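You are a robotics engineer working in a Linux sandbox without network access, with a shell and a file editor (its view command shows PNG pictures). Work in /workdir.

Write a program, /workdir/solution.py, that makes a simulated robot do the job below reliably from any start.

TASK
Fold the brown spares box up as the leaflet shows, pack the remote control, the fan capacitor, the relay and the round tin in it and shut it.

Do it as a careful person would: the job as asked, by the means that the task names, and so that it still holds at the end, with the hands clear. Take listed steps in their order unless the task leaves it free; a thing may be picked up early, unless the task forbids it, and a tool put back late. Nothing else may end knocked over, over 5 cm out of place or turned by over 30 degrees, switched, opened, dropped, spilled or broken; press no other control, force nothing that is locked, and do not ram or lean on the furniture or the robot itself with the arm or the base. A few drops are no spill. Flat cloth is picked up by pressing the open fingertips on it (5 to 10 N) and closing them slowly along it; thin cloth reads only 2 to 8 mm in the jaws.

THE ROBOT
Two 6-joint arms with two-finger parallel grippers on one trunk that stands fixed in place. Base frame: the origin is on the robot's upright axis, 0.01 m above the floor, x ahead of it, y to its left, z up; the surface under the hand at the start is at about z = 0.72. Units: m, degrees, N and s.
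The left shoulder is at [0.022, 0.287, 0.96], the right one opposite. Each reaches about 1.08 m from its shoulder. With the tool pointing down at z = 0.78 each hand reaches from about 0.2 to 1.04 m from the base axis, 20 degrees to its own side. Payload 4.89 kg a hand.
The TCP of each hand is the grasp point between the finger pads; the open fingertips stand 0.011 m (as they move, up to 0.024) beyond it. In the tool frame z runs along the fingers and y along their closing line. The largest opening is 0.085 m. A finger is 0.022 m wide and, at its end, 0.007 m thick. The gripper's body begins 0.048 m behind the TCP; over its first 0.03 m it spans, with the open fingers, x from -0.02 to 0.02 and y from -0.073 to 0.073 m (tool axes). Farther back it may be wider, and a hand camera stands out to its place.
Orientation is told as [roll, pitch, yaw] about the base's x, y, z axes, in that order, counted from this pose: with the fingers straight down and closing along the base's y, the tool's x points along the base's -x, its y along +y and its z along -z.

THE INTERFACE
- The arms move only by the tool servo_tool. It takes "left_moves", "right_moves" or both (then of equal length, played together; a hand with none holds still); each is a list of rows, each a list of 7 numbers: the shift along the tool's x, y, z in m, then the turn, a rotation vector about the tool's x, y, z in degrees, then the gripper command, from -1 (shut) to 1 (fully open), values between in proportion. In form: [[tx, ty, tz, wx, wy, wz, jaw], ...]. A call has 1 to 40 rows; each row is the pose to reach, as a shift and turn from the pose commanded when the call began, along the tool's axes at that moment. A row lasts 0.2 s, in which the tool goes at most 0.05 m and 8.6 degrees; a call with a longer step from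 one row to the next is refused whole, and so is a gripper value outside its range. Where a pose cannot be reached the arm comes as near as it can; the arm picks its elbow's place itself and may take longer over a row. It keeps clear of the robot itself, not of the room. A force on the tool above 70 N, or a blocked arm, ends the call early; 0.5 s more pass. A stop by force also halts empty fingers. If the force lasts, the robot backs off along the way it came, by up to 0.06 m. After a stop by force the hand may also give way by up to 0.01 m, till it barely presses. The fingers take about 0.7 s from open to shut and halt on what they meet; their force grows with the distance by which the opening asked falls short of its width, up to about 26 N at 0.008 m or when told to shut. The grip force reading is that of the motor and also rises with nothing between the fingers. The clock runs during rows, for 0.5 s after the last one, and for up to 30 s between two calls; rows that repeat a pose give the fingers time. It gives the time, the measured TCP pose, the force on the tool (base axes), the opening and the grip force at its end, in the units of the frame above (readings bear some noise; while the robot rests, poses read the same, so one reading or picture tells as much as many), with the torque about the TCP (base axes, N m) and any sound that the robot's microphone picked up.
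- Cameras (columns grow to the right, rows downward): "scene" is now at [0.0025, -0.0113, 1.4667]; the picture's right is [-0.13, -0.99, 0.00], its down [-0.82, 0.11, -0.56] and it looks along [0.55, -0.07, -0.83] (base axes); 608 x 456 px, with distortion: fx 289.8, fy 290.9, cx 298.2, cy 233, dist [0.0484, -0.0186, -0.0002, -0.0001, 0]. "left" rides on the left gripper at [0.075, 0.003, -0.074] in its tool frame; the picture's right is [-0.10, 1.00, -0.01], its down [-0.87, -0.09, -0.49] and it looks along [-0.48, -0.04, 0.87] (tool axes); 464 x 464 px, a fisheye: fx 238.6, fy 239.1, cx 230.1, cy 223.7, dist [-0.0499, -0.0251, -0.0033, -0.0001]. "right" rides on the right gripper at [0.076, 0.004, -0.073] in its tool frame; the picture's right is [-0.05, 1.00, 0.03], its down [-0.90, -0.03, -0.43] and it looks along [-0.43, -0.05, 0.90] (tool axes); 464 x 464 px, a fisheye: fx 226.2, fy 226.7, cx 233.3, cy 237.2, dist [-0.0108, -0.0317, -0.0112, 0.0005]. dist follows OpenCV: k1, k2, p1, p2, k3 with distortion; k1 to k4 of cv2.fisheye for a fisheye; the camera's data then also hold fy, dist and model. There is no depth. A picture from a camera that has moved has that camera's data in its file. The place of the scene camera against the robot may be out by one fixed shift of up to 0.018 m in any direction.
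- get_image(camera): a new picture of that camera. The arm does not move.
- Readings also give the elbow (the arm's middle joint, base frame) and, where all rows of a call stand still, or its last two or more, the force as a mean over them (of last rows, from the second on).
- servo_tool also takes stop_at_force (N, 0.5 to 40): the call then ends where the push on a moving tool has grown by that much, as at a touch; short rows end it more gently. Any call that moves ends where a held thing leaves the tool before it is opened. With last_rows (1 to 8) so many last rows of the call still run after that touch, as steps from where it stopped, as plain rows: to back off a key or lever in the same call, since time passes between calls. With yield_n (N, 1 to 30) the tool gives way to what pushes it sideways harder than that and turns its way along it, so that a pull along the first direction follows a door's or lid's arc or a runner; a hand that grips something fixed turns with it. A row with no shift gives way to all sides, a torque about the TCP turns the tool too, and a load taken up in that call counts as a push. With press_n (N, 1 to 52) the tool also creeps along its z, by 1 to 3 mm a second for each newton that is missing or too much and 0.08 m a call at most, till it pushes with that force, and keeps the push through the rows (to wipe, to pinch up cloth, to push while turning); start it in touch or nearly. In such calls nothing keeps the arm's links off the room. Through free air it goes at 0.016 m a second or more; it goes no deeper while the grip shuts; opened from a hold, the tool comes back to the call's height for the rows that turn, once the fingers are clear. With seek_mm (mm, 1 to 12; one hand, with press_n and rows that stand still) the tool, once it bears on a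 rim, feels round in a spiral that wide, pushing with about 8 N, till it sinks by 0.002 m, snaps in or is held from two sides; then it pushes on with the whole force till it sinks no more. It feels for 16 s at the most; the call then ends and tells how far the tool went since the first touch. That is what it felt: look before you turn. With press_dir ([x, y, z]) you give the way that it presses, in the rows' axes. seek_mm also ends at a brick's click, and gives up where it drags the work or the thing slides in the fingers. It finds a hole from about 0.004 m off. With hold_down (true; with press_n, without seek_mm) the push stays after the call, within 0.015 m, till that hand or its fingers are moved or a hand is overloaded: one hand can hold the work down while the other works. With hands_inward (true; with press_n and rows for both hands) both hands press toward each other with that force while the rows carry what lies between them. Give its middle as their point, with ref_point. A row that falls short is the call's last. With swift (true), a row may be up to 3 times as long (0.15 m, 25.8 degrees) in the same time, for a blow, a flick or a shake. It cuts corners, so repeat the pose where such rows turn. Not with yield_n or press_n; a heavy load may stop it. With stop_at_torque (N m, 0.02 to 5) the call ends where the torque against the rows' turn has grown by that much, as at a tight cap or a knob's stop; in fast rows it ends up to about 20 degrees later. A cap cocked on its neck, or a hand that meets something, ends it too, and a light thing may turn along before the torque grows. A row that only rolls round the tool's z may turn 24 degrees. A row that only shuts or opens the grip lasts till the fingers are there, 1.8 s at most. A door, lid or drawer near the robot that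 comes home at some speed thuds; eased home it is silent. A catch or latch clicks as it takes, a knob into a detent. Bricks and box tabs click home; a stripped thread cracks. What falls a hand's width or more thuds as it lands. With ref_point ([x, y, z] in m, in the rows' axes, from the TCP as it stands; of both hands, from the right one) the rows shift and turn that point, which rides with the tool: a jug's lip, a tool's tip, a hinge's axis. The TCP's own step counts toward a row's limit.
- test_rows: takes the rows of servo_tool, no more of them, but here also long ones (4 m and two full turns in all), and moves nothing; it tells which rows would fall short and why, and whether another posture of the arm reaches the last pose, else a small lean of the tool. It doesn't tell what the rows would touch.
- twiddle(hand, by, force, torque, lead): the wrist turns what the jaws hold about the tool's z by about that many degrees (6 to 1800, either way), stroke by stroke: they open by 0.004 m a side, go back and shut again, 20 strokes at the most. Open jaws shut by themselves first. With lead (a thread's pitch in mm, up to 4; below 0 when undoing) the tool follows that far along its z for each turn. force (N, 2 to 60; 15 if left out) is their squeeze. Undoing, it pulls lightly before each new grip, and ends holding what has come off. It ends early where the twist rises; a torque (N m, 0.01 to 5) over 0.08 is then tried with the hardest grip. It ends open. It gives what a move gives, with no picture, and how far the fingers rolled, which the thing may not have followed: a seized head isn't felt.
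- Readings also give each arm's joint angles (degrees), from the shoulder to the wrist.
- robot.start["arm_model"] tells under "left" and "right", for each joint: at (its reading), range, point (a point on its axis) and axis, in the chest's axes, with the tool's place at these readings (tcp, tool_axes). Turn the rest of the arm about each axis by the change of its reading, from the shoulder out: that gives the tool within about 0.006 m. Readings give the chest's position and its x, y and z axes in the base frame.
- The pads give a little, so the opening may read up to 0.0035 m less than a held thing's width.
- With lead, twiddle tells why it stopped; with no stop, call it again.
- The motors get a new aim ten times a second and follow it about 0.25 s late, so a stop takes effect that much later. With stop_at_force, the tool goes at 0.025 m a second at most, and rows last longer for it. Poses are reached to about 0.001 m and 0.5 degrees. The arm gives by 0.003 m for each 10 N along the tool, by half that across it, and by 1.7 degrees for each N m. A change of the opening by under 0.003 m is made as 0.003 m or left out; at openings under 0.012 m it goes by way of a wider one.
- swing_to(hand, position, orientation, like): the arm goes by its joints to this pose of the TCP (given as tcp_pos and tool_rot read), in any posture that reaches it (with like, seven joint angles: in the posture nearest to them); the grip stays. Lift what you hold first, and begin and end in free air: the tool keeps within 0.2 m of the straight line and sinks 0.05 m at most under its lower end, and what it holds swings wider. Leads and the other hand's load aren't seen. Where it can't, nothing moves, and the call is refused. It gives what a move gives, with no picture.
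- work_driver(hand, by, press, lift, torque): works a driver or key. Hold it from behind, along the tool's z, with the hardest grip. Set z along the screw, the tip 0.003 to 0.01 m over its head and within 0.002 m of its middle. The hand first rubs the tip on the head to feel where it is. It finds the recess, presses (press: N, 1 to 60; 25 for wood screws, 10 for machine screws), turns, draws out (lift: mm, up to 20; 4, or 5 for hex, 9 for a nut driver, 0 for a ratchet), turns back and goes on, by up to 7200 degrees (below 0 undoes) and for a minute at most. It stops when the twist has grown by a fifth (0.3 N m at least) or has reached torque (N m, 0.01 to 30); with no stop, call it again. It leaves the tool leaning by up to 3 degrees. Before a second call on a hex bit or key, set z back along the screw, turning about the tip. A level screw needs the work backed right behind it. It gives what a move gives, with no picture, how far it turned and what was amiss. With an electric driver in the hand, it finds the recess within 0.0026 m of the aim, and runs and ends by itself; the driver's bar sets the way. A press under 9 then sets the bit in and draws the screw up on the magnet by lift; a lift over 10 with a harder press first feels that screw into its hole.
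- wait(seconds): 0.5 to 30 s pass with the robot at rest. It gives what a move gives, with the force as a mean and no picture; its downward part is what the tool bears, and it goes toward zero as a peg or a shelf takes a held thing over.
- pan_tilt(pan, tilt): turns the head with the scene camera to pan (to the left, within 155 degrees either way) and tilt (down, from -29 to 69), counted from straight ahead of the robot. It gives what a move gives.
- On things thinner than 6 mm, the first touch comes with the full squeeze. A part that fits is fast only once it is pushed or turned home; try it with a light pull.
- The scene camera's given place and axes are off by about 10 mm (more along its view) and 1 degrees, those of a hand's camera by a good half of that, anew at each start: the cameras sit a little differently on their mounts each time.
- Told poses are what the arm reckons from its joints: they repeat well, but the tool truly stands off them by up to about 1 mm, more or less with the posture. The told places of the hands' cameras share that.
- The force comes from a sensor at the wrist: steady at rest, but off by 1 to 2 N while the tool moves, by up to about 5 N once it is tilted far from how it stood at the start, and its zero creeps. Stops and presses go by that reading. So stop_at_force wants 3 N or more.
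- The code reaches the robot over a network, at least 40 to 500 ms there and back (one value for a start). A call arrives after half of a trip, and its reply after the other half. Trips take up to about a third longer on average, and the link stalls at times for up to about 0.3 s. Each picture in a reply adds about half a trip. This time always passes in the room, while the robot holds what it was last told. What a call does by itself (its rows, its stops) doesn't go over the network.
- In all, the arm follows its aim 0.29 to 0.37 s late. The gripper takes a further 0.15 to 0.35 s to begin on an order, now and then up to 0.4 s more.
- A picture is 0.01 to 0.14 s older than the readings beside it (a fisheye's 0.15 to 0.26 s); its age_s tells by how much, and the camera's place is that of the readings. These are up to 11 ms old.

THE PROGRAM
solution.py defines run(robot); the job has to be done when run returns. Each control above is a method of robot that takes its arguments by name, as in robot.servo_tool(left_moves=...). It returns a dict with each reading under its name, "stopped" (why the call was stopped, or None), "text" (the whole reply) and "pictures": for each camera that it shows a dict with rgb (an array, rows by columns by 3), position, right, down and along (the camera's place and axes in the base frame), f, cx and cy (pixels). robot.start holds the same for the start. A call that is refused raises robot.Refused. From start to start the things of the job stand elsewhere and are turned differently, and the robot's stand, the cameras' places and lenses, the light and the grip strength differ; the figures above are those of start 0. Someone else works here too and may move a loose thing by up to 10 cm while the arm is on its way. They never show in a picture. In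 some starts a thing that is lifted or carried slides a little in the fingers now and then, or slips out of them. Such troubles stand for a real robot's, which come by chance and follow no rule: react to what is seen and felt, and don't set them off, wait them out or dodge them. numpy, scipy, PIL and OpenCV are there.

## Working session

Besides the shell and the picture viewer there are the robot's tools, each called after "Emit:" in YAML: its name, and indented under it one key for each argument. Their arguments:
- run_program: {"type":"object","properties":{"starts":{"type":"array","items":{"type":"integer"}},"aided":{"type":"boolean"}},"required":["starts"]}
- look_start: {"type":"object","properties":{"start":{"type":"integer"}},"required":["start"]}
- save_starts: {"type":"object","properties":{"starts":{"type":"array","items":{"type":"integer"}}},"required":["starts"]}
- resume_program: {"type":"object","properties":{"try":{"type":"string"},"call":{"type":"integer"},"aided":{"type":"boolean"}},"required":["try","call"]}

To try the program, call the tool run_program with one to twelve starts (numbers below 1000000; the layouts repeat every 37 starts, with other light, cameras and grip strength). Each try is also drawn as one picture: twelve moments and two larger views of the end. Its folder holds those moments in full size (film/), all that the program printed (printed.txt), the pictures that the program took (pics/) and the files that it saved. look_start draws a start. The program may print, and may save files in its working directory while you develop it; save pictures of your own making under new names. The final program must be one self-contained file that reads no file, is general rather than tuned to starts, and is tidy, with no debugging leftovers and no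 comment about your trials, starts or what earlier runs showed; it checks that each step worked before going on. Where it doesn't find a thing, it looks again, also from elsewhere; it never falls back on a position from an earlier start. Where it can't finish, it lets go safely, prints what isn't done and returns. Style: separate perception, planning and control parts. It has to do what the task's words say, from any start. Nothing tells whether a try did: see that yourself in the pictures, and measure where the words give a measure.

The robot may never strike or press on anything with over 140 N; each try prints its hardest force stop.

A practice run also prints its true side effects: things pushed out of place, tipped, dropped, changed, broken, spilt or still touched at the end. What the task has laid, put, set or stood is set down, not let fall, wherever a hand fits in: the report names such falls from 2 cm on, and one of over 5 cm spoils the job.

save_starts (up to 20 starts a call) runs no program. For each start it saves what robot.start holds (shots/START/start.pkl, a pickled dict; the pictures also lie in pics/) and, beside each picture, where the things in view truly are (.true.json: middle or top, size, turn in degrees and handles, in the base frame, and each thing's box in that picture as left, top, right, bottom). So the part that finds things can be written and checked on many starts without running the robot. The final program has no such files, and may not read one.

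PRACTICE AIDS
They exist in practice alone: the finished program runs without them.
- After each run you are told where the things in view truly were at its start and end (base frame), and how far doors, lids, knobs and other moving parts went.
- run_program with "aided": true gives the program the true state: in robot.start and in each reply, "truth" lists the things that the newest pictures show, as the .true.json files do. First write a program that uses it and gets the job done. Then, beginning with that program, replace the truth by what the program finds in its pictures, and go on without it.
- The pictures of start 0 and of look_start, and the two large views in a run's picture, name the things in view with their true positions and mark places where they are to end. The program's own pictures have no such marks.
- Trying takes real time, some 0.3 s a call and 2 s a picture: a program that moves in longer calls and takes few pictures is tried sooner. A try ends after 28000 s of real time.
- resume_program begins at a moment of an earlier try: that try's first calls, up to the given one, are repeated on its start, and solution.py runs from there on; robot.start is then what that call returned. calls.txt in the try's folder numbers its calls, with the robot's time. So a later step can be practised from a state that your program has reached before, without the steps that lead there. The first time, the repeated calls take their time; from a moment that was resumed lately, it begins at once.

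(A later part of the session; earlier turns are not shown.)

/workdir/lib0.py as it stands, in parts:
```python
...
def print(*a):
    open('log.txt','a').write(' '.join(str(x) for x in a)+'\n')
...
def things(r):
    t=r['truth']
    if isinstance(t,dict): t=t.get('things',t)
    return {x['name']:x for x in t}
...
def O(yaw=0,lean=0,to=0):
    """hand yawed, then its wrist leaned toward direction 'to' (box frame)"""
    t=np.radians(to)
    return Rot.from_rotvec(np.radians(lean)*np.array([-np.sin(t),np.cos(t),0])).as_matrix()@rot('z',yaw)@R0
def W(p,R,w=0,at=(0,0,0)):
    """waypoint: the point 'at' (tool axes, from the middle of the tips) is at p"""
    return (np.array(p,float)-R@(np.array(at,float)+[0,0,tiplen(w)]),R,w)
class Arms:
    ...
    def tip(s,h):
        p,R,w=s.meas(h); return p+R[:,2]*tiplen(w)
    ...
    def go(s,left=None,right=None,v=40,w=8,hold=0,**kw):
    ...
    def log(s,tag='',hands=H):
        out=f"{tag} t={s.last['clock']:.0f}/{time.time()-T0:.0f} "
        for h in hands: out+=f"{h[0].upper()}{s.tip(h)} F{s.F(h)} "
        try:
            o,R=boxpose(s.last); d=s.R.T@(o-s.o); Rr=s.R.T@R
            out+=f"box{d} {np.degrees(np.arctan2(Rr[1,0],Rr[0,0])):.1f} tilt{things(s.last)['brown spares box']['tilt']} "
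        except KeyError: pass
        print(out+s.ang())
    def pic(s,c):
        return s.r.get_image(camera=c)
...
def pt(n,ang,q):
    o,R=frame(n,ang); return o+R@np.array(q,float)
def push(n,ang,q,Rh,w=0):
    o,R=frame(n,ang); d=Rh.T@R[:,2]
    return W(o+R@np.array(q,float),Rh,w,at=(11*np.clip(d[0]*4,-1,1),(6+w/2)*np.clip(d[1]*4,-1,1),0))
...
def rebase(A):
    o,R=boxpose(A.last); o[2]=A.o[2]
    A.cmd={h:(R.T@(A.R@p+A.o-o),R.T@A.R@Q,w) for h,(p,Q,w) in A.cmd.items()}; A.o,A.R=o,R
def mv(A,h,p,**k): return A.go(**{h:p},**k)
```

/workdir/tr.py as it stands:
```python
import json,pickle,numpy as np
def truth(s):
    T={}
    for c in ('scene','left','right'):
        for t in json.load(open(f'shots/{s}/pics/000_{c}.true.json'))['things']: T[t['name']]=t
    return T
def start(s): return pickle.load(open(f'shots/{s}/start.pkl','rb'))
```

```bash
cd /workdir; ./L
```

```text
runs/012_start6
pressR t=7/8 L[-170.3   -0.6   80.4] F[0.2 0.3 0.6] R[ 49.8 -30.6   7.6] F[-3.1 -5.4 25.9] box[ 0.  -0.1  0. ] -0.1 tilt0 
edge t=12/18 L[-158.2   -0.2   -0.9] F[-12.9   2.    1.2] R[ 52.8 -30.3   7.7] F[ 2.5 -3.6 23.6] box[ 2.5 -0.1  0. ] -0.1 tilt0 
arc t=16/26 L[-124.3   -0.8   47.8] F[-0.3 -0.6 -0.1] R[ 53.6 -30.    7.7] F[ 3.8 -3.5 23.9] box[4.2 0.1 0. ] -0.4 tilt0 LS=0.3
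rel t=18/28 L[-162.7   -0.6   12.2] F[ 0.4 -0.3  0.7] R[ 53.6 -30.    7.7] F[ 3.7 -3.3 24. ] box[4.1 0.3 0. ] -0.3 tilt0 LS=0.3
to90 t=22/34 L[-109.    -0.8   41.4] F[-0.6 -0.3 -0.3] box[-0.1  0.2  0. ] -0.2 tilt0 LS=0.3
rel t=24/37 L[-135.9   -0.6   38.4] F[ 0.2 -0.1 -0.8] box[-0.1  0.2  0. ] -0.2 tilt0 LS=0.3
to110 t=26/41 L[-95.7  -0.5  39.7] F[-0.4 -0.3  0. ] box[-0.1  0.2  0. ] -0.2 tilt0 LS=0.3
rel t=28/43 L[-125.6   -0.8   38.1] F[ 0.5 -0.2 -0.5] box[-0.1  0.2  0. ] -0.2 tilt0 LS=0.3
to122 t=31/48 L[-87.8  -0.6  36.2] F[-0.4 -0.1  0.2] box[-0.2  0.3  0. ] -0.2 tilt0 LS=0.3
rel t=32/50 L[-119.9   -0.1   38.4] F[ 0.2 -0.5 -0.2] box[-0.2  0.3  0. ] -0.2 tilt0 LS=0.3
16
pressL t=44/64 L[-10.   44.4   7. ] F[-5.4 -6.3 30.7] R[169.4 -30.9 100.6] F[ 0.4  0.  -0.1] box[-1.2 -0.3  0. ] -0.2 tilt0 LS=0.3
edge t=50/74 L[-9.1 45.2  7.2] F[-7.  -4.6 31. ] R[159.6 -30.9  -0.3] F[14.1 -0.4  1.3] box[-1.   0.8  0. ] -0.5 tilt0 LS=0.3
arc t=54/82 L[-9.1 45.4  7.2] F[-6.  -4.3 31. ] R[123.9 -29.9  47.2] F[ 0.4  0.4 -0.3] box[-1.1  0.9  0. ] -0.5 tilt0 LS=0.3 RS=2.2
rel t=56/84 L[-9.  45.5  7.2] F[-5.7 -4.  30.3] R[163.  -30.   12.4] F[1.2 0.2 0.6] box[-1.1  0.9  0. ] -0.5 tilt0 LS=0.3 RS=2.2
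to122 t=61/91 R[ 88.4 -29.9  35.9] F[ 0.4  0.4 -0.4] box[ 0.4 -0.2  0. ] -0.4 tilt0 LS=0.3 RS=2.2
rel t=63/94 R[120.  -30.9  38. ] F[-0.2 -0.  -0.2] box[0.9 0.1 0. ] -0.4 tilt0 LS=0.3 RS=2.2
ready t=67/101 L[-8.7 44.8  6.9] F[-4.3 -3.3 30.7] R[121.2 -94.9  25.9] F[ 0.3 -0.5 -0.5] box[0.2 0.1 0. ] 0.1 tilt0 LS=0.3 RS=2.2
to90 t=72/108 R[ 54.6 -80.4  20.1] F[ 0.8 -0.5 -0.3] box[0.2 0.1 0. ] 0.1 tilt0 LS=0.3 RS=2.2
rel t=74/111 R[  82.8 -115.9   20.3] F[ 0.2 -0.3 -0.5] box[0.2 0.1 0. ] 0.1 tilt0 LS=0.3 RS=2.2
to125 t=78/116 R[ 55.4 -55.9  19.9] F[ 0.9 -0.7 -0.3] box[0.2 0.1 0. ] 0.1 tilt0 LS=0.3 RS=2.2
rel t=80/119 R[ 64.9 -97.6  20.5] F[-0.1  0.5 -0.7] box[0.2 0.1 0. ] 0.1 tilt0 LS=0.3 RS=2.2
ready t=83/124 L[-8.4 44.9  6.9] F[-2.8 -3.5 30. ] R[-121.6  -94.8   25.6] F[ 0.6 -1.  -0.2] box[0.2 0.1 0. ] 0.1 tilt0 LS=0.3 RS=2.2
to125 t=88/132 R[-55.2 -55.6  19.9] F[ 0.3 -0.8 -0.2] box[0.2 0.1 0. ] 0.1 tilt0 LS=0.3 RS=2.2
rel t=90/134 R[-65.1 -98.3  20. ] F[ 1.2  0.  -0.6] box[0.2 0.1 0. ] 0.1 tilt0 LS=0.3 RS=2.2
```

```bash
cd /workdir; python3 - <<'E'
from tr import *
print(np.mean([np.diff(truth(s)['brown spares box']['foot_top_z']) for s in range(37)]))
E
cat lib0.py > solution.py; cat >> solution.py <<'E'
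def run(robot):
    A=Arms(robot)
    RH=O(90,30,-90)
    LH=O(0)
    A.go(W((-170,0,80),LH),W((40,-30,80),RH))
    A.go(W((-170,0,4),LH),W((40,-30,12),RH))
    A.go(W((-170,0,-3),LH),W((40,-30,-6),RH),v=1.5,hold=1); A.log('pressR')
    A.go([W((-170,0,8),LH),W((-135,0,8),LH),W((-135,0,5),LH)])
    A.go(W((-135,0,0),LH),v=1.5,hold=1); A.log('card')
    A.go(W((-135,0,-5),LH),v=1.5,hold=1); A.log('card')
    A.go([W((-135,0,8),LH),W((-170,0,8),LH)])
    r=A.pic('left')
    LS=lambda:things(A.last)['brown spares box left side']['now']
    for lean,z0,r in ((0,-1.2,46),(0,-3,46),(6,-3,46),(15,-3,46)):
        rebase(A)
        print(lean,z0,r)
        w=0;at=(-11,0,0)
        LH=O(0,lean,0)
        A.go(W((-155,0,3),LH,w,at=at))
        A.go([W((-153,0,z0),LH,w,at=at),W((-96.5-r,0,z0),LH,w,at=at)],v=1.5,hold=1); A.log('edge',('left',))
        def wp(a):
            t=np.radians(a)
            return W((-96.5-r*np.cos(t)+z0*np.sin(t),0,z0*np.cos(t)+r*np.sin(t)),LH,w,at=at)
        for a0,a1 in ((0,8),(8,12),(12,16),(16,20),(20,24)):
            A.go([wp(a) for a in range(a0+4,a1+1,4)],hold=1); A.log('arc%d'%a1,('left',))
            if LS()<a1-14: break
        A.go(W((-175,0,A.tip('left')[2]+5),LH,w,at=at)); A.log('released',('left',))
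E
```

```text
0.0030000000000000027
```

Emit:
run_program:
  starts: [6]
  aided: true

```text
start 6: the program ran to its end; ended at 60 s after 40 calls; force stops 0; side effects: spares box is still touched; picture: runs/013_start6/film.png
truly, at the start (base frame, m): brown spares box middle [0.706, 0.164, 0.724], turned -34.0 degrees; remote control middle [0.39, -0.173, 0.736], turned -148.0 degrees; brown spares box inside top [0.707, 0.166, 0.726], turned -34.0 degrees; fan capacitor middle [0.477, -0.215, 0.737], turned -2.0 degrees; relay middle [0.457, -0.154, 0.737], turned -102.0 degrees; round tin middle [0.471, -0.098, 0.736], turned -61.0 degrees; brown spares box left back ear middle [0.658, 0.314, 0.724], turned to 0.0 degrees (shut 90.0, open 0.0); brown spares box left side middle [0.603, 0.233, 0.724], turned to -0.0 degrees (shut 90.0, open 0.0); brown spares box left lid wing middle [0.722, 0.388, 0.724], turned to 0.0 degrees (shut 90.0, open 0.0); brown spares box back wall middle [0.761, 0.246, 0.724], turned to -0.0 degrees (shut 90.0, open 0.0); brown spares box left front ear middle [0.549, 0.152, 0.724], turned to -0.0 degrees (shut 90.0, open 0.0); brown spares box lid middle [0.813, 0.323, 0.724], turned to -0.0 degrees (shut 90.0, open 0.0); brown spares box front wall middle [0.651, 0.083, 0.724], turned to -0.0 degrees (shut 90.0, open 0.0); blue picking tray middle [0.433, -0.169, 0.729], turned -174.0 degrees; brown spares box wall top middle [0.634, 0.058, 0.724], turned to -0.0 degrees (shut 90.0, open 0.0); brown spares box lid flap middle [0.862, 0.396, 0.724], turned to 0.0 degrees (shut 90.0, open 0.0)
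truly, at the end (base frame, m): brown spares box middle [0.714, 0.16, 0.724], turned -34.0 degrees; remote control middle [0.39, -0.173, 0.736], turned -148.0 degrees; brown spares box inside top [0.715, 0.161, 0.726], turned -34.0 degrees; fan capacitor middle [0.477, -0.215, 0.737], turned -2.0 degrees; relay middle [0.457, -0.154, 0.737], turned -102.0 degrees; round tin middle [0.471, -0.098, 0.736], turned -61.0 degrees; brown spares box front wall middle [0.659, 0.079, 0.724], turned to 0.0 degrees (shut 90.0, open 0.0); brown spares box left side middle [0.613, 0.229, 0.729], turned to 9.8 degrees (shut 90.0, open 0.0); brown spares box wall top middle [0.642, 0.054, 0.724], turned to -0.0 degrees (shut 90.0, open 0.0); brown spares box right side middle [0.816, 0.09, 0.724], turned to 0.0 degrees (shut 90.0, open 0.0); brown spares box right front ear middle [0.761, 0.01, 0.724], turned to 0.1 degrees (shut 90.0, open 0.0); brown spares box left front ear middle [0.558, 0.149, 0.729], turned to 0.0 degrees (shut 90.0, open 0.0); brown spares box left back ear middle [0.668, 0.309, 0.729], turned to 0.0 degrees (shut 90.0, open 0.0); brown spares box inner wall middle [0.625, 0.03, 0.724], turned to -0.0 degrees (shut 90.0, open 0.0); brown spares box back wall middle [0.77, 0.241, 0.724], turned to 0.0 degrees (shut 90.0, open 0.0); brown spares box right back ear middle [0.871, 0.17, 0.724], turned to 0.0 degrees (shut 90.0, open 0.0)
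truly, parts that move: brown spares box left back ear turns from 90 (shut) to 0 (open) degrees: 0 at the start, 0 to 0 on the way, 0 at the end; brown spares box left side turns from 90 (shut) to 0 (open) degrees: -0 at the start, -0 to 29.3 on the way, 9.8 at the end; brown spares box left lid wing turns from 90 (shut) to 0 (open) degrees: 0 at the start, 0 to 0 on the way, 0 at the end; brown spares box back wall turns from 90 (shut) to 0 (open) degrees: -0 at the start, -0 to -0 on the way, 0 at the end; brown spares box left front ear turns from 90 (shut) to 0 (open) degrees: -0 at the start, -0 to -0 on the way, 0 at the end; brown spares box lid turns from 90 (shut) to 0 (open) degrees: -0 at the start, -0 to -0 on the way, -0 at the end; brown spares box front wall turns from 90 (shut) to 0 (open) degrees: -0 at the start, -0 to -0 on the way, 0 at the end; brown spares box wall top turns from 90 (shut) to 0 (open) degrees: -0 at the start, -0 to -0 on the way, -0 at the end
```

```bash
cd /workdir; ./L
```

```text
runs/013_start6
pressR t=8/8 L[-170.2   -0.9   -2.5] F[-0.2 -0.2  0.1] R[ 39.8 -30.4   7.5] F[-2.7 -5.7 23.4] box[ 0.  -0.1  0. ] -0.1 tilt0 
card t=11/13 L[-135.2   -0.9    2.1] F[-2.7 -0.   4.5] R[ 39.9 -30.3   7.4] F[-2.5 -5.8 25. ] box[ 0.  -0.1  0. ] -0.1 tilt0 
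card t=13/16 L[-135.2   -0.8    1.9] F[-6.1 -1.7 17. ] R[ 39.9 -30.3   7.4] F[-2.2 -5.2 24. ] box[ 0.  -0.1  0. ] -0.1 tilt0 
0 -1.2 46
edge t=18/25 L[-158.2   -0.2   -1. ] F[-13.3   2.    1.8] box[2.3 0.1 0. ] -0.1 tilt0 
arc8 t=19/28 L[-157.9   -0.1    3.8] F[-11.    1.4  -1.1] box[2.3 0.1 0. ] -0.1 tilt0 LS=5.0
arc12 t=20/30 L[-157.3   -0.3    7.2] F[-10.8   1.7  -1.4] box[2.5 0.2 0. ] 0.0 tilt0 LS=8.6
arc16 t=22/32 L[-156.5   -0.2   10. ] F[-13.3   2.2  -0.9] box[3.3 0.5 0. ] 0.0 tilt0 LS=11.9
arc20 t=23/34 L[-155.8    0.    13.5] F[-12.3   1.   -1. ] box[3.3 0.5 0. ] 0.0 tilt0 LS=15.6
arc24 t=24/35 L[-154.8   -0.2   16.6] F[-13.1   2.5  -0.4] box[3.3 0.5 0. ] 0.0 tilt0 LS=19.5
released t=25/37 L[-185.8   -0.9   22. ] F[ 0.9 -0.1 -0.2] box[3.3 0.5 0. ] 0.0 tilt0 LS=3.5
0 -3 46
edge t=29/44 L[-159.2   -0.1   -3.8] F[-15.8   1.6   1.2] box[1.8 0.2 0. ] -0.3 tilt0 LS=1.9
arc8 t=31/47 L[-157.6   -0.2    2.4] F[-12.    1.5   0.6] box[ 2.4 -0.   0. ] -0.2 tilt0 LS=8.9
arc12 t=32/49 L[-157.1   -0.1    5.6] F[-10.5   1.7  -1. ] box[ 2.4 -0.   0. ] -0.2 tilt0 LS=12.5
arc16 t=33/51 L[-156.5   -0.     8.6] F[-9.6  2.6 -0.8] box[ 2.4 -0.   0. ] -0.2 tilt0 LS=15.8
arc20 t=34/52 L[-155.4    0.1   11.8] F[-10.4   2.6  -0.9] box[ 2.4 -0.   0. ] -0.2 tilt0 LS=19.3
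arc24 t=35/54 L[-154.1   -0.1   15.1] F[-9.1  2.6 -0.8] box[ 2.4 -0.   0. ] -0.2 tilt0 LS=23.3
released t=36/56 L[-185.7   -0.4   20.3] F[-0.1  0.1 -0.1] box[ 2.4 -0.   0. ] -0.2 tilt0 LS=6.1
6 -3 46
edge t=40/62 L[-159.9   -0.4   -2.3] F[-19.2   3.9   2.7] box[1.6 0.1 0. ] -0.2 tilt0 LS=4.9
arc8 t=42/64 L[-158.5    0.1    4.2] F[-15.1   3.2   1. ] box[1.9 0.1 0. ] -0.2 tilt0 LS=12.0
arc12 t=43/66 L[-158.    -0.2    6.4] F[-15.4   3.2   0.7] box[1.9 0.1 0. ] -0.2 tilt0 LS=14.6
arc16 t=44/68 L[-157.1   -0.2   10.6] F[-14.    3.5   1.3] box[1.9 0.1 0. ] -0.2 tilt0 LS=19.3
arc20 t=45/70 L[-155.8   -0.2   13.8] F[-13.1   4.2   0.9] box[1.9 0.1 0. ] -0.2 tilt0 LS=23.1
arc24 t=46/72 L[-154.4   -0.4   17. ] F[-11.3   3.6   0.6] box[1.9 0.1 0. ] -0.2 tilt0 LS=26.9
released t=47/73 L[-185.6   -0.5   23.4] F[0.4 0.4 0. ] box[1.9 0.1 0. ] -0.2 tilt0 LS=8.3
15 -3 46
edge t=53/82 L[-161.8    0.4   -1. ] F[-24.3   3.8   5.5] box[1.2 0.1 0. ] -0.1 tilt0 LS=7.3
arc8 t=54/85 L[-159.7    0.5    4.7] F[-19.1   3.2   3. ] box[2.2 0.  0. ] -0.1 tilt0 LS=13.8
arc12 t=55/87 L[-158.9    0.6    8.8] F[-17.3   3.9   2.8] box[2.2 0.  0. ] -0.1 tilt0 LS=18.4
arc16 t=56/89 L[-157.5    0.5   12.2] F[-14.    2.8   1.6] box[2.2 0.  0. ] -0.1 tilt0 LS=22.2
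arc20 t=57/91 L[-156.3    0.6   15. ] F[-13.2   3.2   1.4] box[2.2 0.  0. ] -0.1 tilt0 LS=25.6
arc24 t=58/93 L[-154.9    0.6   18. ] F[-11.8   2.8   2. ] box[2.2 0.  0. ] -0.1 tilt0 LS=29.3
released t=60/96 L[-185.     0.4   25.7] F[0.4 0.1 0.2] box[1.8 0.5 0. ] -0.1 tilt0 LS=9.8
```

```bash
cd /workdir; head -8 runs/012_start6/calls.txt; cat lib0.py > solution.py; cat >> solution.py <<'E'
def run(robot):
    A=Arms(robot); A.log('start')
    LS=lambda:things(A.last)['brown spares box left side']['now']
    at=(-11,0,0)
    for lean,z0,r,step,top,kw in ((0,-1.2,46,4,12,{}),(0,-1.2,46,2,12,{}),(0,-1.2,48,4,12,{}),(0,-1.2,48,1,12,{}),(0,-1.2,48,6,12,{}),(0,-1.2,46,4,24,{}),(0,-1.2,46,4,48,{}),(0,-1.2,46,2,48,{})):
        rebase(A)
        print(lean,z0,r,step,top)
        LH=O(0,lean,0)
        A.go(W((-155,0,3),LH,at=at))
        A.go([W((-153,0,z0),LH,at=at),W((-96.5-r,0,z0),LH,at=at)],v=1.5,hold=1); A.log('edge')
        def wp(a):
            t=np.radians(a)
            return W((-96.5-r*np.cos(t)+z0*np.sin(t),0,z0*np.cos(t)+r*np.sin(t)),LH,at=at)
        A.go([wp(a) for a in range(step,top+1,step)],**kw); A.log('arc')
        A.go(W((-165,0,A.tip('left')[2]+5),LH,at=at)); A.log('released',('left',))
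        if LS()>10: break
E
```

```text
1 2.9 s servo_tool
2 4.1 s servo_tool
3 6.8 s servo_tool
4 8.2 s servo_tool
5 8.3 s get_image
6 11.7 s servo_tool
7 16.2 s servo_tool
8 17.9 s servo_tool
```

Emit:
resume_program:
  try: "012_start6"
  call: 5
  aided: true

```text
start 6: the program ran to its end; ended at 57 s after 28 calls; force stops 0; side effects: spares box is still touched; picture: runs/014_start6/film.png
truly, at the start (base frame, m): brown spares box middle [0.706, 0.164, 0.724], turned -34.0 degrees; remote control middle [0.39, -0.173, 0.736], turned -148.0 degrees; brown spares box inside top [0.707, 0.166, 0.726], turned -34.0 degrees; fan capacitor middle [0.477, -0.215, 0.737], turned -2.0 degrees; relay middle [0.457, -0.154, 0.737], turned -102.0 degrees; round tin middle [0.471, -0.098, 0.736], turned -61.0 degrees; brown spares box left back ear middle [0.658, 0.314, 0.724], turned to 0.0 degrees (shut 90.0, open 0.0); brown spares box left side middle [0.603, 0.233, 0.724], turned to -0.0 degrees (shut 90.0, open 0.0); brown spares box left lid wing middle [0.722, 0.388, 0.724], turned to 0.0 degrees (shut 90.0, open 0.0); brown spares box back wall middle [0.761, 0.246, 0.724], turned to -0.0 degrees (shut 90.0, open 0.0); brown spares box left front ear middle [0.549, 0.152, 0.724], turned to -0.0 degrees (shut 90.0, open 0.0); brown spares box lid middle [0.813, 0.323, 0.724], turned to -0.0 degrees (shut 90.0, open 0.0); brown spares box front wall middle [0.651, 0.083, 0.724], turned to -0.0 degrees (shut 90.0, open 0.0); blue picking tray middle [0.433, -0.169, 0.729], turned -174.0 degrees; brown spares box wall top middle [0.634, 0.058, 0.724], turned to -0.0 degrees (shut 90.0, open 0.0); brown spares box lid flap middle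 [0.862, 0.396, 0.724], turned to 0.0 degrees (shut 90.0, open 0.0)
truly, at the end (base frame, m): brown spares box middle [0.714, 0.161, 0.724], turned -35.0 degrees; remote control middle [0.39, -0.173, 0.736], turned -148.0 degrees; brown spares box inside top [0.715, 0.162, 0.726], turned -35.0 degrees; fan capacitor middle [0.477, -0.215, 0.737], turned -2.0 degrees; relay middle [0.457, -0.154, 0.737], turned -102.0 degrees; round tin middle [0.471, -0.098, 0.736], turned -61.0 degrees; brown spares box left side middle [0.615, 0.23, 0.734], turned to 21.4 degrees (shut 90.0, open 0.0); brown spares box front wall middle [0.657, 0.08, 0.724], turned to 0.0 degrees (shut 90.0, open 0.0); brown spares box right side middle [0.815, 0.09, 0.724], turned to 0.0 degrees (shut 90.0, open 0.0); brown spares box right front ear middle [0.758, 0.01, 0.724], turned to 0.0 degrees (shut 90.0, open 0.0); brown spares box wall top middle [0.64, 0.056, 0.724], turned to -0.0 degrees (shut 90.0, open 0.0); brown spares box left front ear middle [0.559, 0.151, 0.734], turned to 0.0 degrees (shut 90.0, open 0.0); brown spares box left back ear middle [0.671, 0.31, 0.734], turned to 0.0 degrees (shut 90.0, open 0.0); brown spares box inner wall middle [0.623, 0.032, 0.724], turned to -0.0 degrees (shut 90.0, open 0.0); brown spares box back wall middle [0.77, 0.241, 0.724], turned to 0.0 degrees (shut 90.0, open 0.0); brown spares box right back ear middle [0.871, 0.17, 0.724], turned to 0.0 degrees (shut 90.0, open 0.0)
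truly, parts that move: brown spares box left back ear turns from 90 (shut) to 0 (open) degrees: 0 at the start, 0 to 0 on the way, 0 at the end; brown spares box left side turns from 90 (shut) to 0 (open) degrees: -0 at the start, -0 to 50.6 on the way, 21.4 at the end; brown spares box left lid wing turns from 90 (shut) to 0 (open) degrees: 0 at the start, 0 to 0 on the way, 0 at the end; brown spares box back wall turns from 90 (shut) to 0 (open) degrees: -0 at the start, -0 to -0 on the way, 0 at the end; brown spares box left front ear turns from 90 (shut) to 0 (open) degrees: -0 at the start, -0 to -0 on the way, 0 at the end; brown spares box lid turns from 90 (shut) to 0 (open) degrees: -0 at the start, -0 to -0 on the way, -0 at the end; brown spares box front wall turns from 90 (shut) to 0 (open) degrees: -0 at the start, -0 to -0 on the way, 0 at the end; brown spares box wall top turns from 90 (shut) to 0 (open) degrees: -0 at the start, -0 to -0 on the way, -0 at the end
```

```bash
cd /workdir; ./L
```

```text
runs/014_start6
start t=8/10 L[-168.    -0.8    4.3] F[-0.2 -0.3  0.5] R[ 49.9 -30.3   7.7] F[-3.8 -5.5 25.3] box[0. 0. 0.] 0.0 tilt0 
0 -1.2 46 4 12
edge t=12/18 L[-158.5    0.2   -1.3] F[-13.7   1.9   1.7] R[ 52.5 -30.1   7.9] F[ 2.  -3.8 24.1] box[2.3 0.1 0. ] -0.1 tilt0 
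arc t=14/22 L[-157.5    0.2    6.5] F[-11.    2.1  -1.2] R[ 52.9 -30.1   7.9] F[ 2.9 -3.4 23.4] box[ 2.4 -0.   0. ] 0.0 tilt0 LS=8.3
released t=15/23 L[-176.3    0.3   11.4] F[ 0.9 -0.4 -0.5] box[2.6 0.1 0. ] -0.1 tilt0 
0 -1.2 46 2 12
edge t=19/31 L[-159.2    0.4   -1.3] F[-16.2   2.2   2.8] R[ 51.4 -29.9   7.8] F[ 4.5 -4.3 23.4] box[1.9 0.3 0. ] 0.0 tilt0 
arc t=21/35 L[-158.2    0.8    6.2] F[-14.4   2.1  -1.2] R[ 51.7 -29.8   7.8] F[ 4.7 -4.2 23.2] box[1.9 0.3 0. ] 0.0 tilt0 LS=8.2
released t=22/37 L[-175.9   -0.    11.2] F[ 0.3 -0.4 -0.4] box[1.9 0.3 0. ] 0.0 tilt0 
0 -1.2 48 4 12
edge t=26/44 L[-160.8   -0.    -1.1] F[-14.9  -0.4   2.4] R[ 49.9 -30.1   7.8] F[ 5.5 -3.4 23.2] box[0.2 0.4 0. ] -0.4 tilt0 
arc t=27/47 L[-159.8    0.3    6.9] F[-14.1   1.4  -1. ] R[ 50.1 -30.1   7.8] F[ 5.5 -3.4 23.1] box[0.4 0.5 0. ] -0.4 tilt0 LS=8.9
released t=28/48 L[-176.1   -0.5   11.6] F[-0.1 -0.1  0.1] box[0.4 0.5 0. ] -0.4 tilt0 
0 -1.2 48 1 12
edge t=32/55 L[-160.7   -0.1   -1.5] F[-15.2   0.    2.6] R[ 50.  -30.2   7.8] F[ 5.9 -2.8 23. ] box[0. 0. 0.] 0.0 tilt0 
arc t=35/61 L[-160.     0.1    6.4] F[-15.    2.2  -0.9] R[ 50.1 -30.1   7.8] F[ 5.9 -3.  23.3] box[0.2 0.1 0. ] 0.1 tilt0 LS=8.6
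released t=36/63 L[-175.8   -0.5   11. ] F[-0.1 -0.1  0.6] box[0.2 0.1 0. ] 0.1 tilt0 
0 -1.2 48 6 12
edge t=40/70 L[-160.8   -0.1   -1.1] F[-16.2  -0.8   5.4] R[ 49.9 -30.3   7.9] F[ 5.6 -1.8 22.8] box[0.2 0.1 0. ] -0.1 tilt0 
arc t=41/73 L[-159.7    0.4    7.2] F[-14.1   2.   -1.2] R[ 50.  -30.2   7.9] F[ 5.8 -2.2 23.3] box[0.6 0.2 0. ] -0.3 tilt0 LS=8.8
released t=42/74 L[-176.    -0.3   11.6] F[0.5 0.2 0.2] box[0.6 0.2 0. ] -0.3 tilt0 
0 -1.2 46 4 24
edge t=46/81 L[-159.8    0.4   -1.5] F[-19.1   3.7   4.7] R[ 50.  -30.2   7.7] F[ 7.1 -2.7 22.7] box[0.7 0.  0. ] -0.5 tilt0 
arc t=48/85 L[-156.6    0.4   16.4] F[-17.9   2.4   1.4] R[ 50.3 -30.3   7.8] F[ 8.  -2.4 22.4] box[1.3 0.2 0. ] -0.2 tilt0 LS=19.8
released t=49/86 L[-176.    -0.3   21.7] F[-0.1 -0.1 -0.3] box[1.5 0.3 0. ] -0.4 tilt0 LS=3.3
0 -1.2 46 4 48
edge t=53/93 L[-160.5    0.4   -2.5] F[-19.7   2.7   2.4] R[ 49.3 -30.3   7.8] F[ 8.2 -3.  22.7] box[ 0.3 -0.   0. ] -0.0 tilt0 LS=2.0
arc t=56/99 L[-141.1    0.1   34.2] F[-7.9  0.2  3.7] R[ 49.8 -30.6   7.8] F[ 8.8 -3.7 22.4] box[1.4 0.  0. ] -0.1 tilt0 LS=50.6
released t=57/101 L[-175.9    0.2   38.9] F[ 0.4 -0.4 -0.1] box[1.4 0.  0. ] -0.1 tilt0 LS=21.4
```

```bash
cd /workdir; tail -2 runs/014_start6/calls.txt; cat lib0.py st1.py > solution.py; cat >> solution.py <<'E'
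def run(robot):
    A=Arms(robot); A.log('start')
    h='left';n='LS';sg=-1;y=0;Rh=O(0);at=(-11,0,0)
    mv(A,h,W((-152,y,10),Rh,at=at))
    mv(A,h,[W(pt(n,{n:a},(sg*149,y,0))-[0,0,16],Rh,at=at) for a in range(30,70,6)])
    for a in (70,90,90,110,125,140,150):
        mv(A,h,push(n,{n:min(a,90)},(sg*132,y,0),Rh),v=8)
        mv(A,h,push(n,{n:a},(sg*136,y,0),Rh),v=5,hold=2); A.log('to%d'%a,(h,))
        mv(A,h,[W((-96,y,36),Rh,at=at),W((-145,y,30),Rh,at=at)],v=12,hold=1); A.log('rel',(h,))
    for k in range(2):
        A.last=robot.wait(seconds=5); A.log('wait',('left',))
E
```

```text
32 56.1 s servo_tool
33 57.1 s servo_tool
```

Emit:
resume_program:
  try: "014_start6"
  call: 33
  aided: true

```text
start 6: the program ran to its end; ended at 114 s after 25 calls; force stops 0; side effects: spares box is still touched; picture: runs/015_start6/film.png
truly, at the start (base frame, m): brown spares box middle [0.706, 0.164, 0.724], turned -34.0 degrees; remote control middle [0.39, -0.173, 0.736], turned -148.0 degrees; brown spares box inside top [0.707, 0.166, 0.726], turned -34.0 degrees; fan capacitor middle [0.477, -0.215, 0.737], turned -2.0 degrees; relay middle [0.457, -0.154, 0.737], turned -102.0 degrees; round tin middle [0.471, -0.098, 0.736], turned -61.0 degrees; brown spares box left back ear middle [0.658, 0.314, 0.724], turned to 0.0 degrees (shut 90.0, open 0.0); brown spares box left side middle [0.603, 0.233, 0.724], turned to -0.0 degrees (shut 90.0, open 0.0); brown spares box left lid wing middle [0.722, 0.388, 0.724], turned to 0.0 degrees (shut 90.0, open 0.0); brown spares box back wall middle [0.761, 0.246, 0.724], turned to -0.0 degrees (shut 90.0, open 0.0); brown spares box left front ear middle [0.549, 0.152, 0.724], turned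 to -0.0 degrees (shut 90.0, open 0.0); brown spares box lid middle [0.813, 0.323, 0.724], turned to -0.0 degrees (shut 90.0, open 0.0); brown spares box front wall middle [0.651, 0.083, 0.724], turned to -0.0 degrees (shut 90.0, open 0.0); blue picking tray middle [0.433, -0.169, 0.729], turned -174.0 degrees; brown spares box wall top middle [0.634, 0.058, 0.724], turned to -0.0 degrees (shut 90.0, open 0.0); brown spares box lid flap middle [0.862, 0.396, 0.724], turned to 0.0 degrees (shut 90.0, open 0.0)
truly, at the end (base frame, m): brown spares box middle [0.714, 0.162, 0.724], turned -35.0 degrees; remote control middle [0.39, -0.173, 0.736], turned -148.0 degrees; brown spares box inside top [0.715, 0.163, 0.726], turned -35.0 degrees; fan capacitor middle [0.477, -0.215, 0.737], turned -2.0 degrees; relay middle [0.457, -0.154, 0.737], turned -102.0 degrees; round tin middle [0.471, -0.098, 0.736], turned -61.0 degrees; brown spares box left side middle [0.63, 0.221, 0.75], turned to 77.8 degrees (shut 90.0, open 0.0); brown spares box front wall middle [0.657, 0.081, 0.724], turned to 0.0 degrees (shut 90.0, open 0.0); brown spares box right side middle [0.814, 0.09, 0.724], turned to 0.0 degrees (shut 90.0, open 0.0); brown spares box right front ear middle [0.758, 0.011, 0.724], turned to 0.0 degrees (shut 90.0, open 0.0); brown spares box wall top middle [0.64, 0.057, 0.724], turned to -0.0 degrees (shut 90.0, open 0.0); brown spares box left front ear middle [0.572, 0.143, 0.749], turned to -5.9 degrees (shut 90.0, open 0.0); brown spares box left back ear middle [0.684, 0.302, 0.749], turned to -5.8 degrees (shut 90.0, open 0.0); brown spares box inner wall middle [0.623, 0.033, 0.724], turned to -0.0 degrees (shut 90.0, open 0.0); brown spares box back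 wall middle [0.77, 0.242, 0.724], turned to 0.0 degrees (shut 90.0, open 0.0); brown spares box right back ear middle [0.87, 0.17, 0.724], turned to 0.0 degrees (shut 90.0, open 0.0)
truly, parts that move: brown spares box left back ear turns from 90 (shut) to 0 (open) degrees: 0 at the start, -20.1 to 0 on the way, -5.8 at the end; brown spares box left side turns from 90 (shut) to 0 (open) degrees: -0 at the start, -0 to 144.1 on the way, 77.8 at the end; brown spares box left lid wing turns from 90 (shut) to 0 (open) degrees: 0 at the start, 0 to 0 on the way, 0 at the end; brown spares box back wall turns from 90 (shut) to 0 (open) degrees: -0 at the start, -0 to -0 on the way, 0 at the end; brown spares box left front ear turns from 90 (shut) to 0 (open) degrees: -0 at the start, -20.1 to -0 on the way, -5.9 at the end; brown spares box lid turns from 90 (shut) to 0 (open) degrees: -0 at the start, -0 to -0 on the way, -0 at the end; brown spares box front wall turns from 90 (shut) to 0 (open) degrees: -0 at the start, -0 to -0 on the way, 0 at the end; brown spares box wall top turns from 90 (shut) to 0 (open) degrees: -0 at the start, -0 to -0 on the way, -0 at the end
```

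```bash
cd /workdir; ./L
```

```text
runs/015_start6
start t=57/93 L[-177.2   -0.5   38.9] F[ 0.4 -0.4 -0.1] R[ 48.2 -30.6   7.7] F[ 8.5 -3.8 23.1] box[0. 0. 0.] 0.0 tilt0 LS=21.4
to70 t=63/102 L[-122.8    0.    38. ] F[-1.9 -1.2 -1.5] box[0. 0. 0.] 0.0 tilt0 LS=75.4
rel t=65/105 L[-156.2   -0.2   30.5] F[-0.  -0.1  0.1] box[0. 0. 0.] 0.0 tilt0 LS=41.5
to90 t=68/112 L[-109.9   -0.3   40.4] F[-3.2 -0.3 -1.9] box[-0.2 -0.1  0. ] -0.1 tilt0 LS=90.4
rel t=70/115 L[-156.2   -0.2   30.7] F[ 0.4 -0.4  0.1] box[-0.2 -0.1  0. ] -0.1 tilt0 LS=47.6
to90 t=74/121 L[-109.4   -0.6   40.8] F[-2.7 -0.5 -1.5] box[-0.2 -0.1  0. ] -0.1 tilt0 LS=90.8
rel t=76/125 L[-156.3   -0.1   30.4] F[ 0.4 -0.4 -0.2] box[-0.4  0.2  0. ] -0.2 tilt0 LS=50.0
to110 t=80/132 L[-96.4  -0.2  38.9] F[-3.4 -0.2 -1. ] box[-0.5  0.4  0. ] -0.3 tilt0 LS=109.5
rel t=82/136 L[-156.6   -0.5   31. ] F[ 0.5 -0.4 -0.2] box[-0.8  0.4  0. ] -0.2 tilt0 LS=56.5
to125 t=86/143 L[-86.7  -0.6  35.1] F[-3.7  0.2  0.1] box[-0.8  0.4  0. ] -0.2 tilt0 LS=124.2
rel t=88/147 L[-156.2   -0.2   30.1] F[0.5 0.2 0.1] box[-0.8  0.4  0. ] -0.2 tilt0 LS=63.9
to140 t=93/154 L[-80.   -0.5  29.4] F[-6.5  0.2  2.3] box[-1.   0.3  0. ] -0.2 tilt0 LS=137.0 LFE=-4.6 LBE=-4.6
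rel t=95/158 L[-156.    -0.3   30.1] F[ 0.2 -0.1  0.2] box[-1.   0.3  0. ] -0.2 tilt0 LS=71.9 LFE=-1.0 LBE=-1.0
to150 t=100/166 L[-78.1  -0.5  24.2] F[-12.9  -0.1   6.2] box[-0.5  0.4  0. ] -0.3 tilt0 LS=144.1 LFE=-20.1 LBE=-20.1
rel t=102/170 L[-156.2    0.1   30.5] F[ 0.4 -0.2 -0.3] box[-0.6  0.5  0. ] -0.1 tilt0 LS=77.8 LFE=-5.9 LBE=-5.8
wait t=108/177 L[-156.2   -0.    30.4] F[ 0.3 -0.  -0.3] box[-0.8  0.4  0. ] -0.2 tilt0 LS=77.8 LFE=-5.9 LBE=-5.8
wait t=114/184 L[-156.2   -0.    30.4] F[ 0.3 -0.1 -0.1] box[-0.9  0.6  0. ] -0.2 tilt0 LS=77.8 LFE=-5.9 LBE=-5.8
```

```bash
cd /workdir; cat lib0.py st1.py > solution.py; cat >> solution.py <<'E'
def run(robot):
    A=Arms(robot); A.log('start')
    h='left';n='LS';sg=-1;y=0;Rh=O(0);at=(-11,0,0)
    mv(A,h,W((-152,y,10),Rh,at=at))
    mv(A,h,[W(pt(n,{n:a},(sg*149,y,0))-[0,0,16],Rh,at=at) for a in range(30,70,6)])
    for a,t in ((128,0),(128,0),(128,0),(128,3),(128,10),(128,30),(128,0)):
        mv(A,h,[push(n,{n:b},(sg*136,y,0),Rh) for b in (90,100,110,120,a)],v=12,hold=1); A.log('to%d'%a,(h,))
        if t: A.last=robot.wait(seconds=t); A.log('wait',('left',))
        mv(A,h,[W((-96,y,36),Rh,at=at),W((-135,y,30),Rh,at=at)],v=8,hold=1); A.log('rel',(h,))
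    for k in range(1):
        A.last=robot.wait(seconds=15); A.log('wait',('left',))
E
```

```text
(no output)
```

Emit:
resume_program:
  try: "014_start6"
  call: 33
  aided: true

```text
start 6: the program ran to its end; ended at 156 s after 20 calls; force stops 0; side effects: spares box is still touched; picture: runs/016_start6/film.png
truly, at the start (base frame, m): brown spares box middle [0.706, 0.164, 0.724], turned -34.0 degrees; remote control middle [0.39, -0.173, 0.736], turned -148.0 degrees; brown spares box inside top [0.707, 0.166, 0.726], turned -34.0 degrees; fan capacitor middle [0.477, -0.215, 0.737], turned -2.0 degrees; relay middle [0.457, -0.154, 0.737], turned -102.0 degrees; round tin middle [0.471, -0.098, 0.736], turned -61.0 degrees; brown spares box left back ear middle [0.658, 0.314, 0.724], turned to 0.0 degrees (shut 90.0, open 0.0); brown spares box left side middle [0.603, 0.233, 0.724], turned to -0.0 degrees (shut 90.0, open 0.0); brown spares box left lid wing middle [0.722, 0.388, 0.724], turned to 0.0 degrees (shut 90.0, open 0.0); brown spares box back wall middle [0.761, 0.246, 0.724], turned to -0.0 degrees (shut 90.0, open 0.0); brown spares box left front ear middle [0.549, 0.152, 0.724], turned to -0.0 degrees (shut 90.0, open 0.0); brown spares box lid middle [0.813, 0.323, 0.724], turned to -0.0 degrees (shut 90.0, open 0.0); brown spares box front wall middle [0.651, 0.083, 0.724], turned to -0.0 degrees (shut 90.0, open 0.0); blue picking tray middle [0.433, -0.169, 0.729], turned -174.0 degrees; brown spares box wall top middle [0.634, 0.058, 0.724], turned to -0.0 degrees (shut 90.0, open 0.0); brown spares box lid flap middle [0.862, 0.396, 0.724], turned to 0.0 degrees (shut 90.0, open 0.0)
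truly, at the end (base frame, m): brown spares box middle [0.713, 0.162, 0.724], turned -35.0 degrees; remote control middle [0.39, -0.173, 0.736], turned -148.0 degrees; brown spares box inside top [0.714, 0.163, 0.726], turned -35.0 degrees; fan capacitor middle [0.477, -0.215, 0.737], turned -2.0 degrees; relay middle [0.457, -0.154, 0.737], turned -102.0 degrees; round tin middle [0.471, -0.098, 0.736], turned -61.0 degrees; brown spares box left side middle [0.629, 0.221, 0.75], turned to 75.7 degrees (shut 90.0, open 0.0); brown spares box front wall middle [0.656, 0.081, 0.724], turned to 0.0 degrees (shut 90.0, open 0.0); brown spares box right side middle [0.814, 0.091, 0.724], turned to 0.0 degrees (shut 90.0, open 0.0); brown spares box right front ear middle [0.758, 0.011, 0.724], turned to 0.0 degrees (shut 90.0, open 0.0); brown spares box wall top middle [0.639, 0.057, 0.724], turned to -0.0 degrees (shut 90.0, open 0.0); brown spares box left front ear middle [0.573, 0.141, 0.75], turned to 0.0 degrees (shut 90.0, open 0.0); brown spares box left back ear middle [0.685, 0.301, 0.75], turned to 0.0 degrees (shut 90.0, open 0.0); brown spares box inner wall middle [0.622, 0.033, 0.724], turned to -0.0 degrees (shut 90.0, open 0.0); brown spares box back wall middle [0.769, 0.242, 0.724], turned to 0.0 degrees (shut 90.0, open 0.0); brown spares box right back ear middle [0.87, 0.171, 0.724], turned to 0.0 degrees (shut 90.0, open 0.0)
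truly, parts that move: brown spares box left back ear turns from 90 (shut) to 0 (open) degrees: 0 at the start, 0 to 0 on the way, 0 at the end; brown spares box left side turns from 90 (shut) to 0 (open) degrees: -0 at the start, -0 to 127.8 on the way, 75.7 at the end; brown spares box left lid wing turns from 90 (shut) to 0 (open) degrees: 0 at the start, 0 to 0 on the way, 0 at the end; brown spares box back wall turns from 90 (shut) to 0 (open) degrees: -0 at the start, -0 to -0 on the way, 0 at the end; brown spares box left front ear turns from 90 (shut) to 0 (open) degrees: -0 at the start, -0 to -0 on the way, 0 at the end; brown spares box lid turns from 90 (shut) to 0 (open) degrees: -0 at the start, -0 to -0 on the way, -0 at the end; brown spares box front wall turns from 90 (shut) to 0 (open) degrees: -0 at the start, -0 to -0 on the way, 0 at the end; brown spares box wall top turns from 90 (shut) to 0 (open) degrees: -0 at the start, -0 to -0 on the way, -0 at the end
```

```bash
cd /workdir; ./L
```

```text
runs/016_start6
start t=57/1 L[-177.2   -0.5   38.9] F[ 0.4 -0.4 -0.1] R[ 48.2 -30.6   7.7] F[ 8.5 -3.8 23.1] box[0. 0. 0.] 0.0 tilt0 LS=21.4
to128 t=62/9 L[-85.2  -0.5  34. ] F[-2.7  1.1  0.7] box[0. 0. 0.] 0.0 tilt0 LS=126.6
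rel t=65/14 L[-146.    -0.4   30.1] F[-0.  -0.3 -0.3] box[0. 0. 0.] 0.0 tilt0 LS=64.1
to128 t=67/17 L[-84.7  -0.3  34.2] F[-2.4 -0.7  2.2] box[0. 0. 0.] 0.0 tilt0 LS=127.1
rel t=70/22 L[-146.2    0.3   30.5] F[ 0.1 -0.3  0. ] box[-0.2 -0.1  0. ] -0.1 tilt0 LS=67.6
to128 t=72/26 L[-84.7  -0.1  33.9] F[-2.4  0.6  1.6] box[-0.2 -0.1  0. ] -0.1 tilt0 LS=127.5
rel t=75/30 L[-145.6   -0.3   30.5] F[ 0.1 -0.2 -0.1] box[-0.2 -0.1  0. ] -0.1 tilt0 LS=69.9
to128 t=78/34 L[-85.   -0.2  33.8] F[-2.3 -0.5  0.6] box[-0.3  0.   0. ] -0.0 tilt0 LS=127.1
wait t=81/40 L[-85.   -0.1  33.9] F[-2.3 -1.   0.4] box[-0.6  0.1  0. ] -0.3 tilt0 LS=127.2
rel t=84/44 L[-146.2   -0.1   30.5] F[ 1.  -0.3  0.2] box[-0.8  0.4  0. ] -0.2 tilt0 LS=74.0
to128 t=86/48 L[-84.9  -0.3  34.4] F[-3.2  0.6  1. ] box[-1.   0.3  0. ] -0.2 tilt0 LS=127.4
wait t=97/62 L[-84.9  -0.4  34.4] F[-2.7  0.5  1.3] box[-1.1  0.2  0. ] -0.1 tilt0 LS=127.5
rel t=99/66 L[-146.3   -0.3   30.6] F[ 0.4 -0.2 -0.1] box[-1.1  0.2  0. ] -0.1 tilt0 LS=75.5
to128 t=102/69 L[-84.8  -0.4  34.3] F[-3.   0.2  1. ] box[-1.1  0.2  0. ] -0.1 tilt0 LS=127.5
wait t=132/108 L[-84.8  -0.4  34.3] F[-3.1  0.1  0.7] box[-1.4  0.2  0. ] 0.0 tilt0 LS=127.7
rel t=135/111 L[-146.3    0.1   30.5] F[ 0.3 -0.3  0. ] box[-1.4  0.2  0. ] 0.0 tilt0 LS=75.7
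to128 t=138/115 L[-85.1  -0.6  34.2] F[-2.4 -0.4  1.3] box[-1.4  0.2  0. ] 0.0 tilt0 LS=127.8
rel t=140/119 L[-146.4   -0.5   30.2] F[ 0.4 -0.1  0.1] box[-1.4  0.2  0. ] 0.0 tilt0 LS=75.7
wait t=156/141 L[-146.4   -0.5   30.2] F[ 0.5 -0.4 -0.1] box[-1.4  0.2  0. ] 0.0 tilt0 LS=75.7
```

Emit:
save_starts:
  starts: [37,38,41,44,74,75,81,999999,999963,999969,370007,370004]

```text
shots/37: start.pkl, pics/000_scene.true.json, pics/000_right.true.json, pics/000_left.true.json
shots/38: start.pkl, pics/000_scene.true.json, pics/000_right.true.json, pics/000_left.true.json
shots/41: start.pkl, pics/000_scene.true.json, pics/000_right.true.json, pics/000_left.true.json
shots/44: start.pkl, pics/000_scene.true.json, pics/000_right.true.json, pics/000_left.true.json
shots/74: start.pkl, pics/000_scene.true.json, pics/000_right.true.json, pics/000_left.true.json
shots/75: start.pkl, pics/000_scene.true.json, pics/000_right.true.json, pics/000_left.true.json
shots/81: start.pkl, pics/000_scene.true.json, pics/000_right.true.json, pics/000_left.true.json
shots/999999: start.pkl, pics/000_scene.true.json, pics/000_right.true.json, pics/000_left.true.json
shots/999963: start.pkl, pics/000_scene.true.json, pics/000_right.true.json, pics/000_left.true.json
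shots/999969: start.pkl, pics/000_scene.true.json, pics/000_right.true.json, pics/000_left.true.json
shots/370007: start.pkl, pics/000_scene.true.json, pics/000_right.true.json, pics/000_left.true.json
shots/370004: start.pkl, pics/000_scene.true.json, pics/000_right.true.json, pics/000_left.true.json
```

```bash
cd /workdir; python3 - <<'E'
from tr import *
for s in sorted([0,1,4,7,37, 38, 41, 44, 74, 75, 81, 999999, 999963, 999969, 370007, 370004],key=lambda s:(s%37,s)):
    T=truth(s); b=T['brown spares box']; tr=T.get('blue picking tray',{})
    print(s,s%37,b['centre'],b['size'],b['yaw'],'tray',tr.get('centre'),tr.get('yaw'),T['remote control']['centre'],T['remote control']['size'],start(s)['left_tcp_pos'])
E
```

```text
0 0 [0.591, 0.076, 0.722] [0.193, 0.143, 0.003] -42.0 tray [0.443, -0.261, 0.726] -160.0 [0.401, -0.284, 0.734] [0.041, 0.124, 0.018] [0.619, 0.1212, 1.0581]
37 0 [0.591, 0.076, 0.722] [0.193, 0.143, 0.003] -42.0 tray None None [0.401, -0.284, 0.734] [0.041, 0.124, 0.018] [0.5502, 0.1077, 1.0272]
74 0 [0.591, 0.076, 0.722] [0.193, 0.143, 0.003] -42.0 tray None None [0.401, -0.283, 0.734] [0.041, 0.124, 0.018] [0.5548, 0.0839, 0.9653]
999999 0 [0.591, 0.076, 0.722] [0.193, 0.143, 0.003] -42.0 tray [0.443, -0.261, 0.726] -160.0 [0.401, -0.283, 0.734] [0.041, 0.124, 0.018] [0.6323, 0.1824, 0.9882]
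1 1 [0.484, 0.466, 0.731] [0.193, 0.143, 0.003] -2.0 tray [0.505, 0.161, 0.736] 172.0 [0.447, 0.152, 0.742] [0.037, 0.113, 0.017] [0.372, 0.5285, 1.0502]
38 1 [0.485, 0.466, 0.731] [0.193, 0.143, 0.003] -2.0 tray [0.505, 0.16, 0.736] 172.0 [0.447, 0.152, 0.742] [0.037, 0.113, 0.017] [0.4791, 0.5958, 0.9879]
75 1 [0.484, 0.466, 0.731] [0.193, 0.143, 0.003] -2.0 tray None None [0.447, 0.152, 0.742] [0.037, 0.113, 0.017] [0.4433, 0.5684, 1.0014]
999963 1 [0.485, 0.466, 0.731] [0.193, 0.143, 0.003] -2.0 tray [0.505, 0.16, 0.736] 172.0 [0.447, 0.152, 0.742] [0.037, 0.113, 0.017] [0.5625, 0.5552, 1.0128]
4 4 [0.845, 0.256, 0.732] [0.193, 0.143, 0.003] -2.0 tray [0.61, -0.111, 0.736] 108.0 [0.591, -0.082, 0.742] [0.039, 0.117, 0.017] [0.5348, 0.166, 1.0129]
41 4 [0.845, 0.256, 0.732] [0.193, 0.143, 0.003] -2.0 tray [0.61, -0.111, 0.736] 108.0 [0.591, -0.082, 0.742] [0.039, 0.117, 0.017] [0.6514, 0.2738, 1.0315]
370004 4 [0.845, 0.256, 0.732] [0.193, 0.143, 0.003] -2.0 tray [0.61, -0.111, 0.736] 108.0 [0.591, -0.082, 0.742] [0.039, 0.117, 0.017] [0.5885, 0.2509, 1.0056]
7 7 [0.446, 0.588, 0.736] [0.193, 0.143, 0.003] -2.0 tray [0.427, 0.185, 0.74] 64.0 [0.433, 0.22, 0.747] [0.039, 0.119, 0.018] [0.3914, 0.5585, 1.0718]
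44 7 [0.446, 0.588, 0.736] [0.193, 0.143, 0.003] -2.0 tray [0.427, 0.185, 0.74] 64.0 [0.433, 0.22, 0.747] [0.039, 0.119, 0.018] [0.4673, 0.5085, 1.063]
81 7 [0.446, 0.588, 0.736] [0.193, 0.143, 0.003] -2.0 tray None None [0.433, 0.22, 0.747] [0.039, 0.119, 0.018] [0.4236, 0.5082, 0.9852]
370007 7 [0.446, 0.588, 0.736] [0.193, 0.143, 0.003] -2.0 tray [0.427, 0.185, 0.74] 64.0 [0.433, 0.22, 0.747] [0.039, 0.119, 0.018] [0.4797, 0.5686, 1.0221]
999969 7 [0.446, 0.588, 0.736] [0.193, 0.143, 0.003] -2.0 tray None None [0.433, 0.22, 0.747] [0.039, 0.119, 0.018] [0.5141, 0.6203, 0.9835]
```

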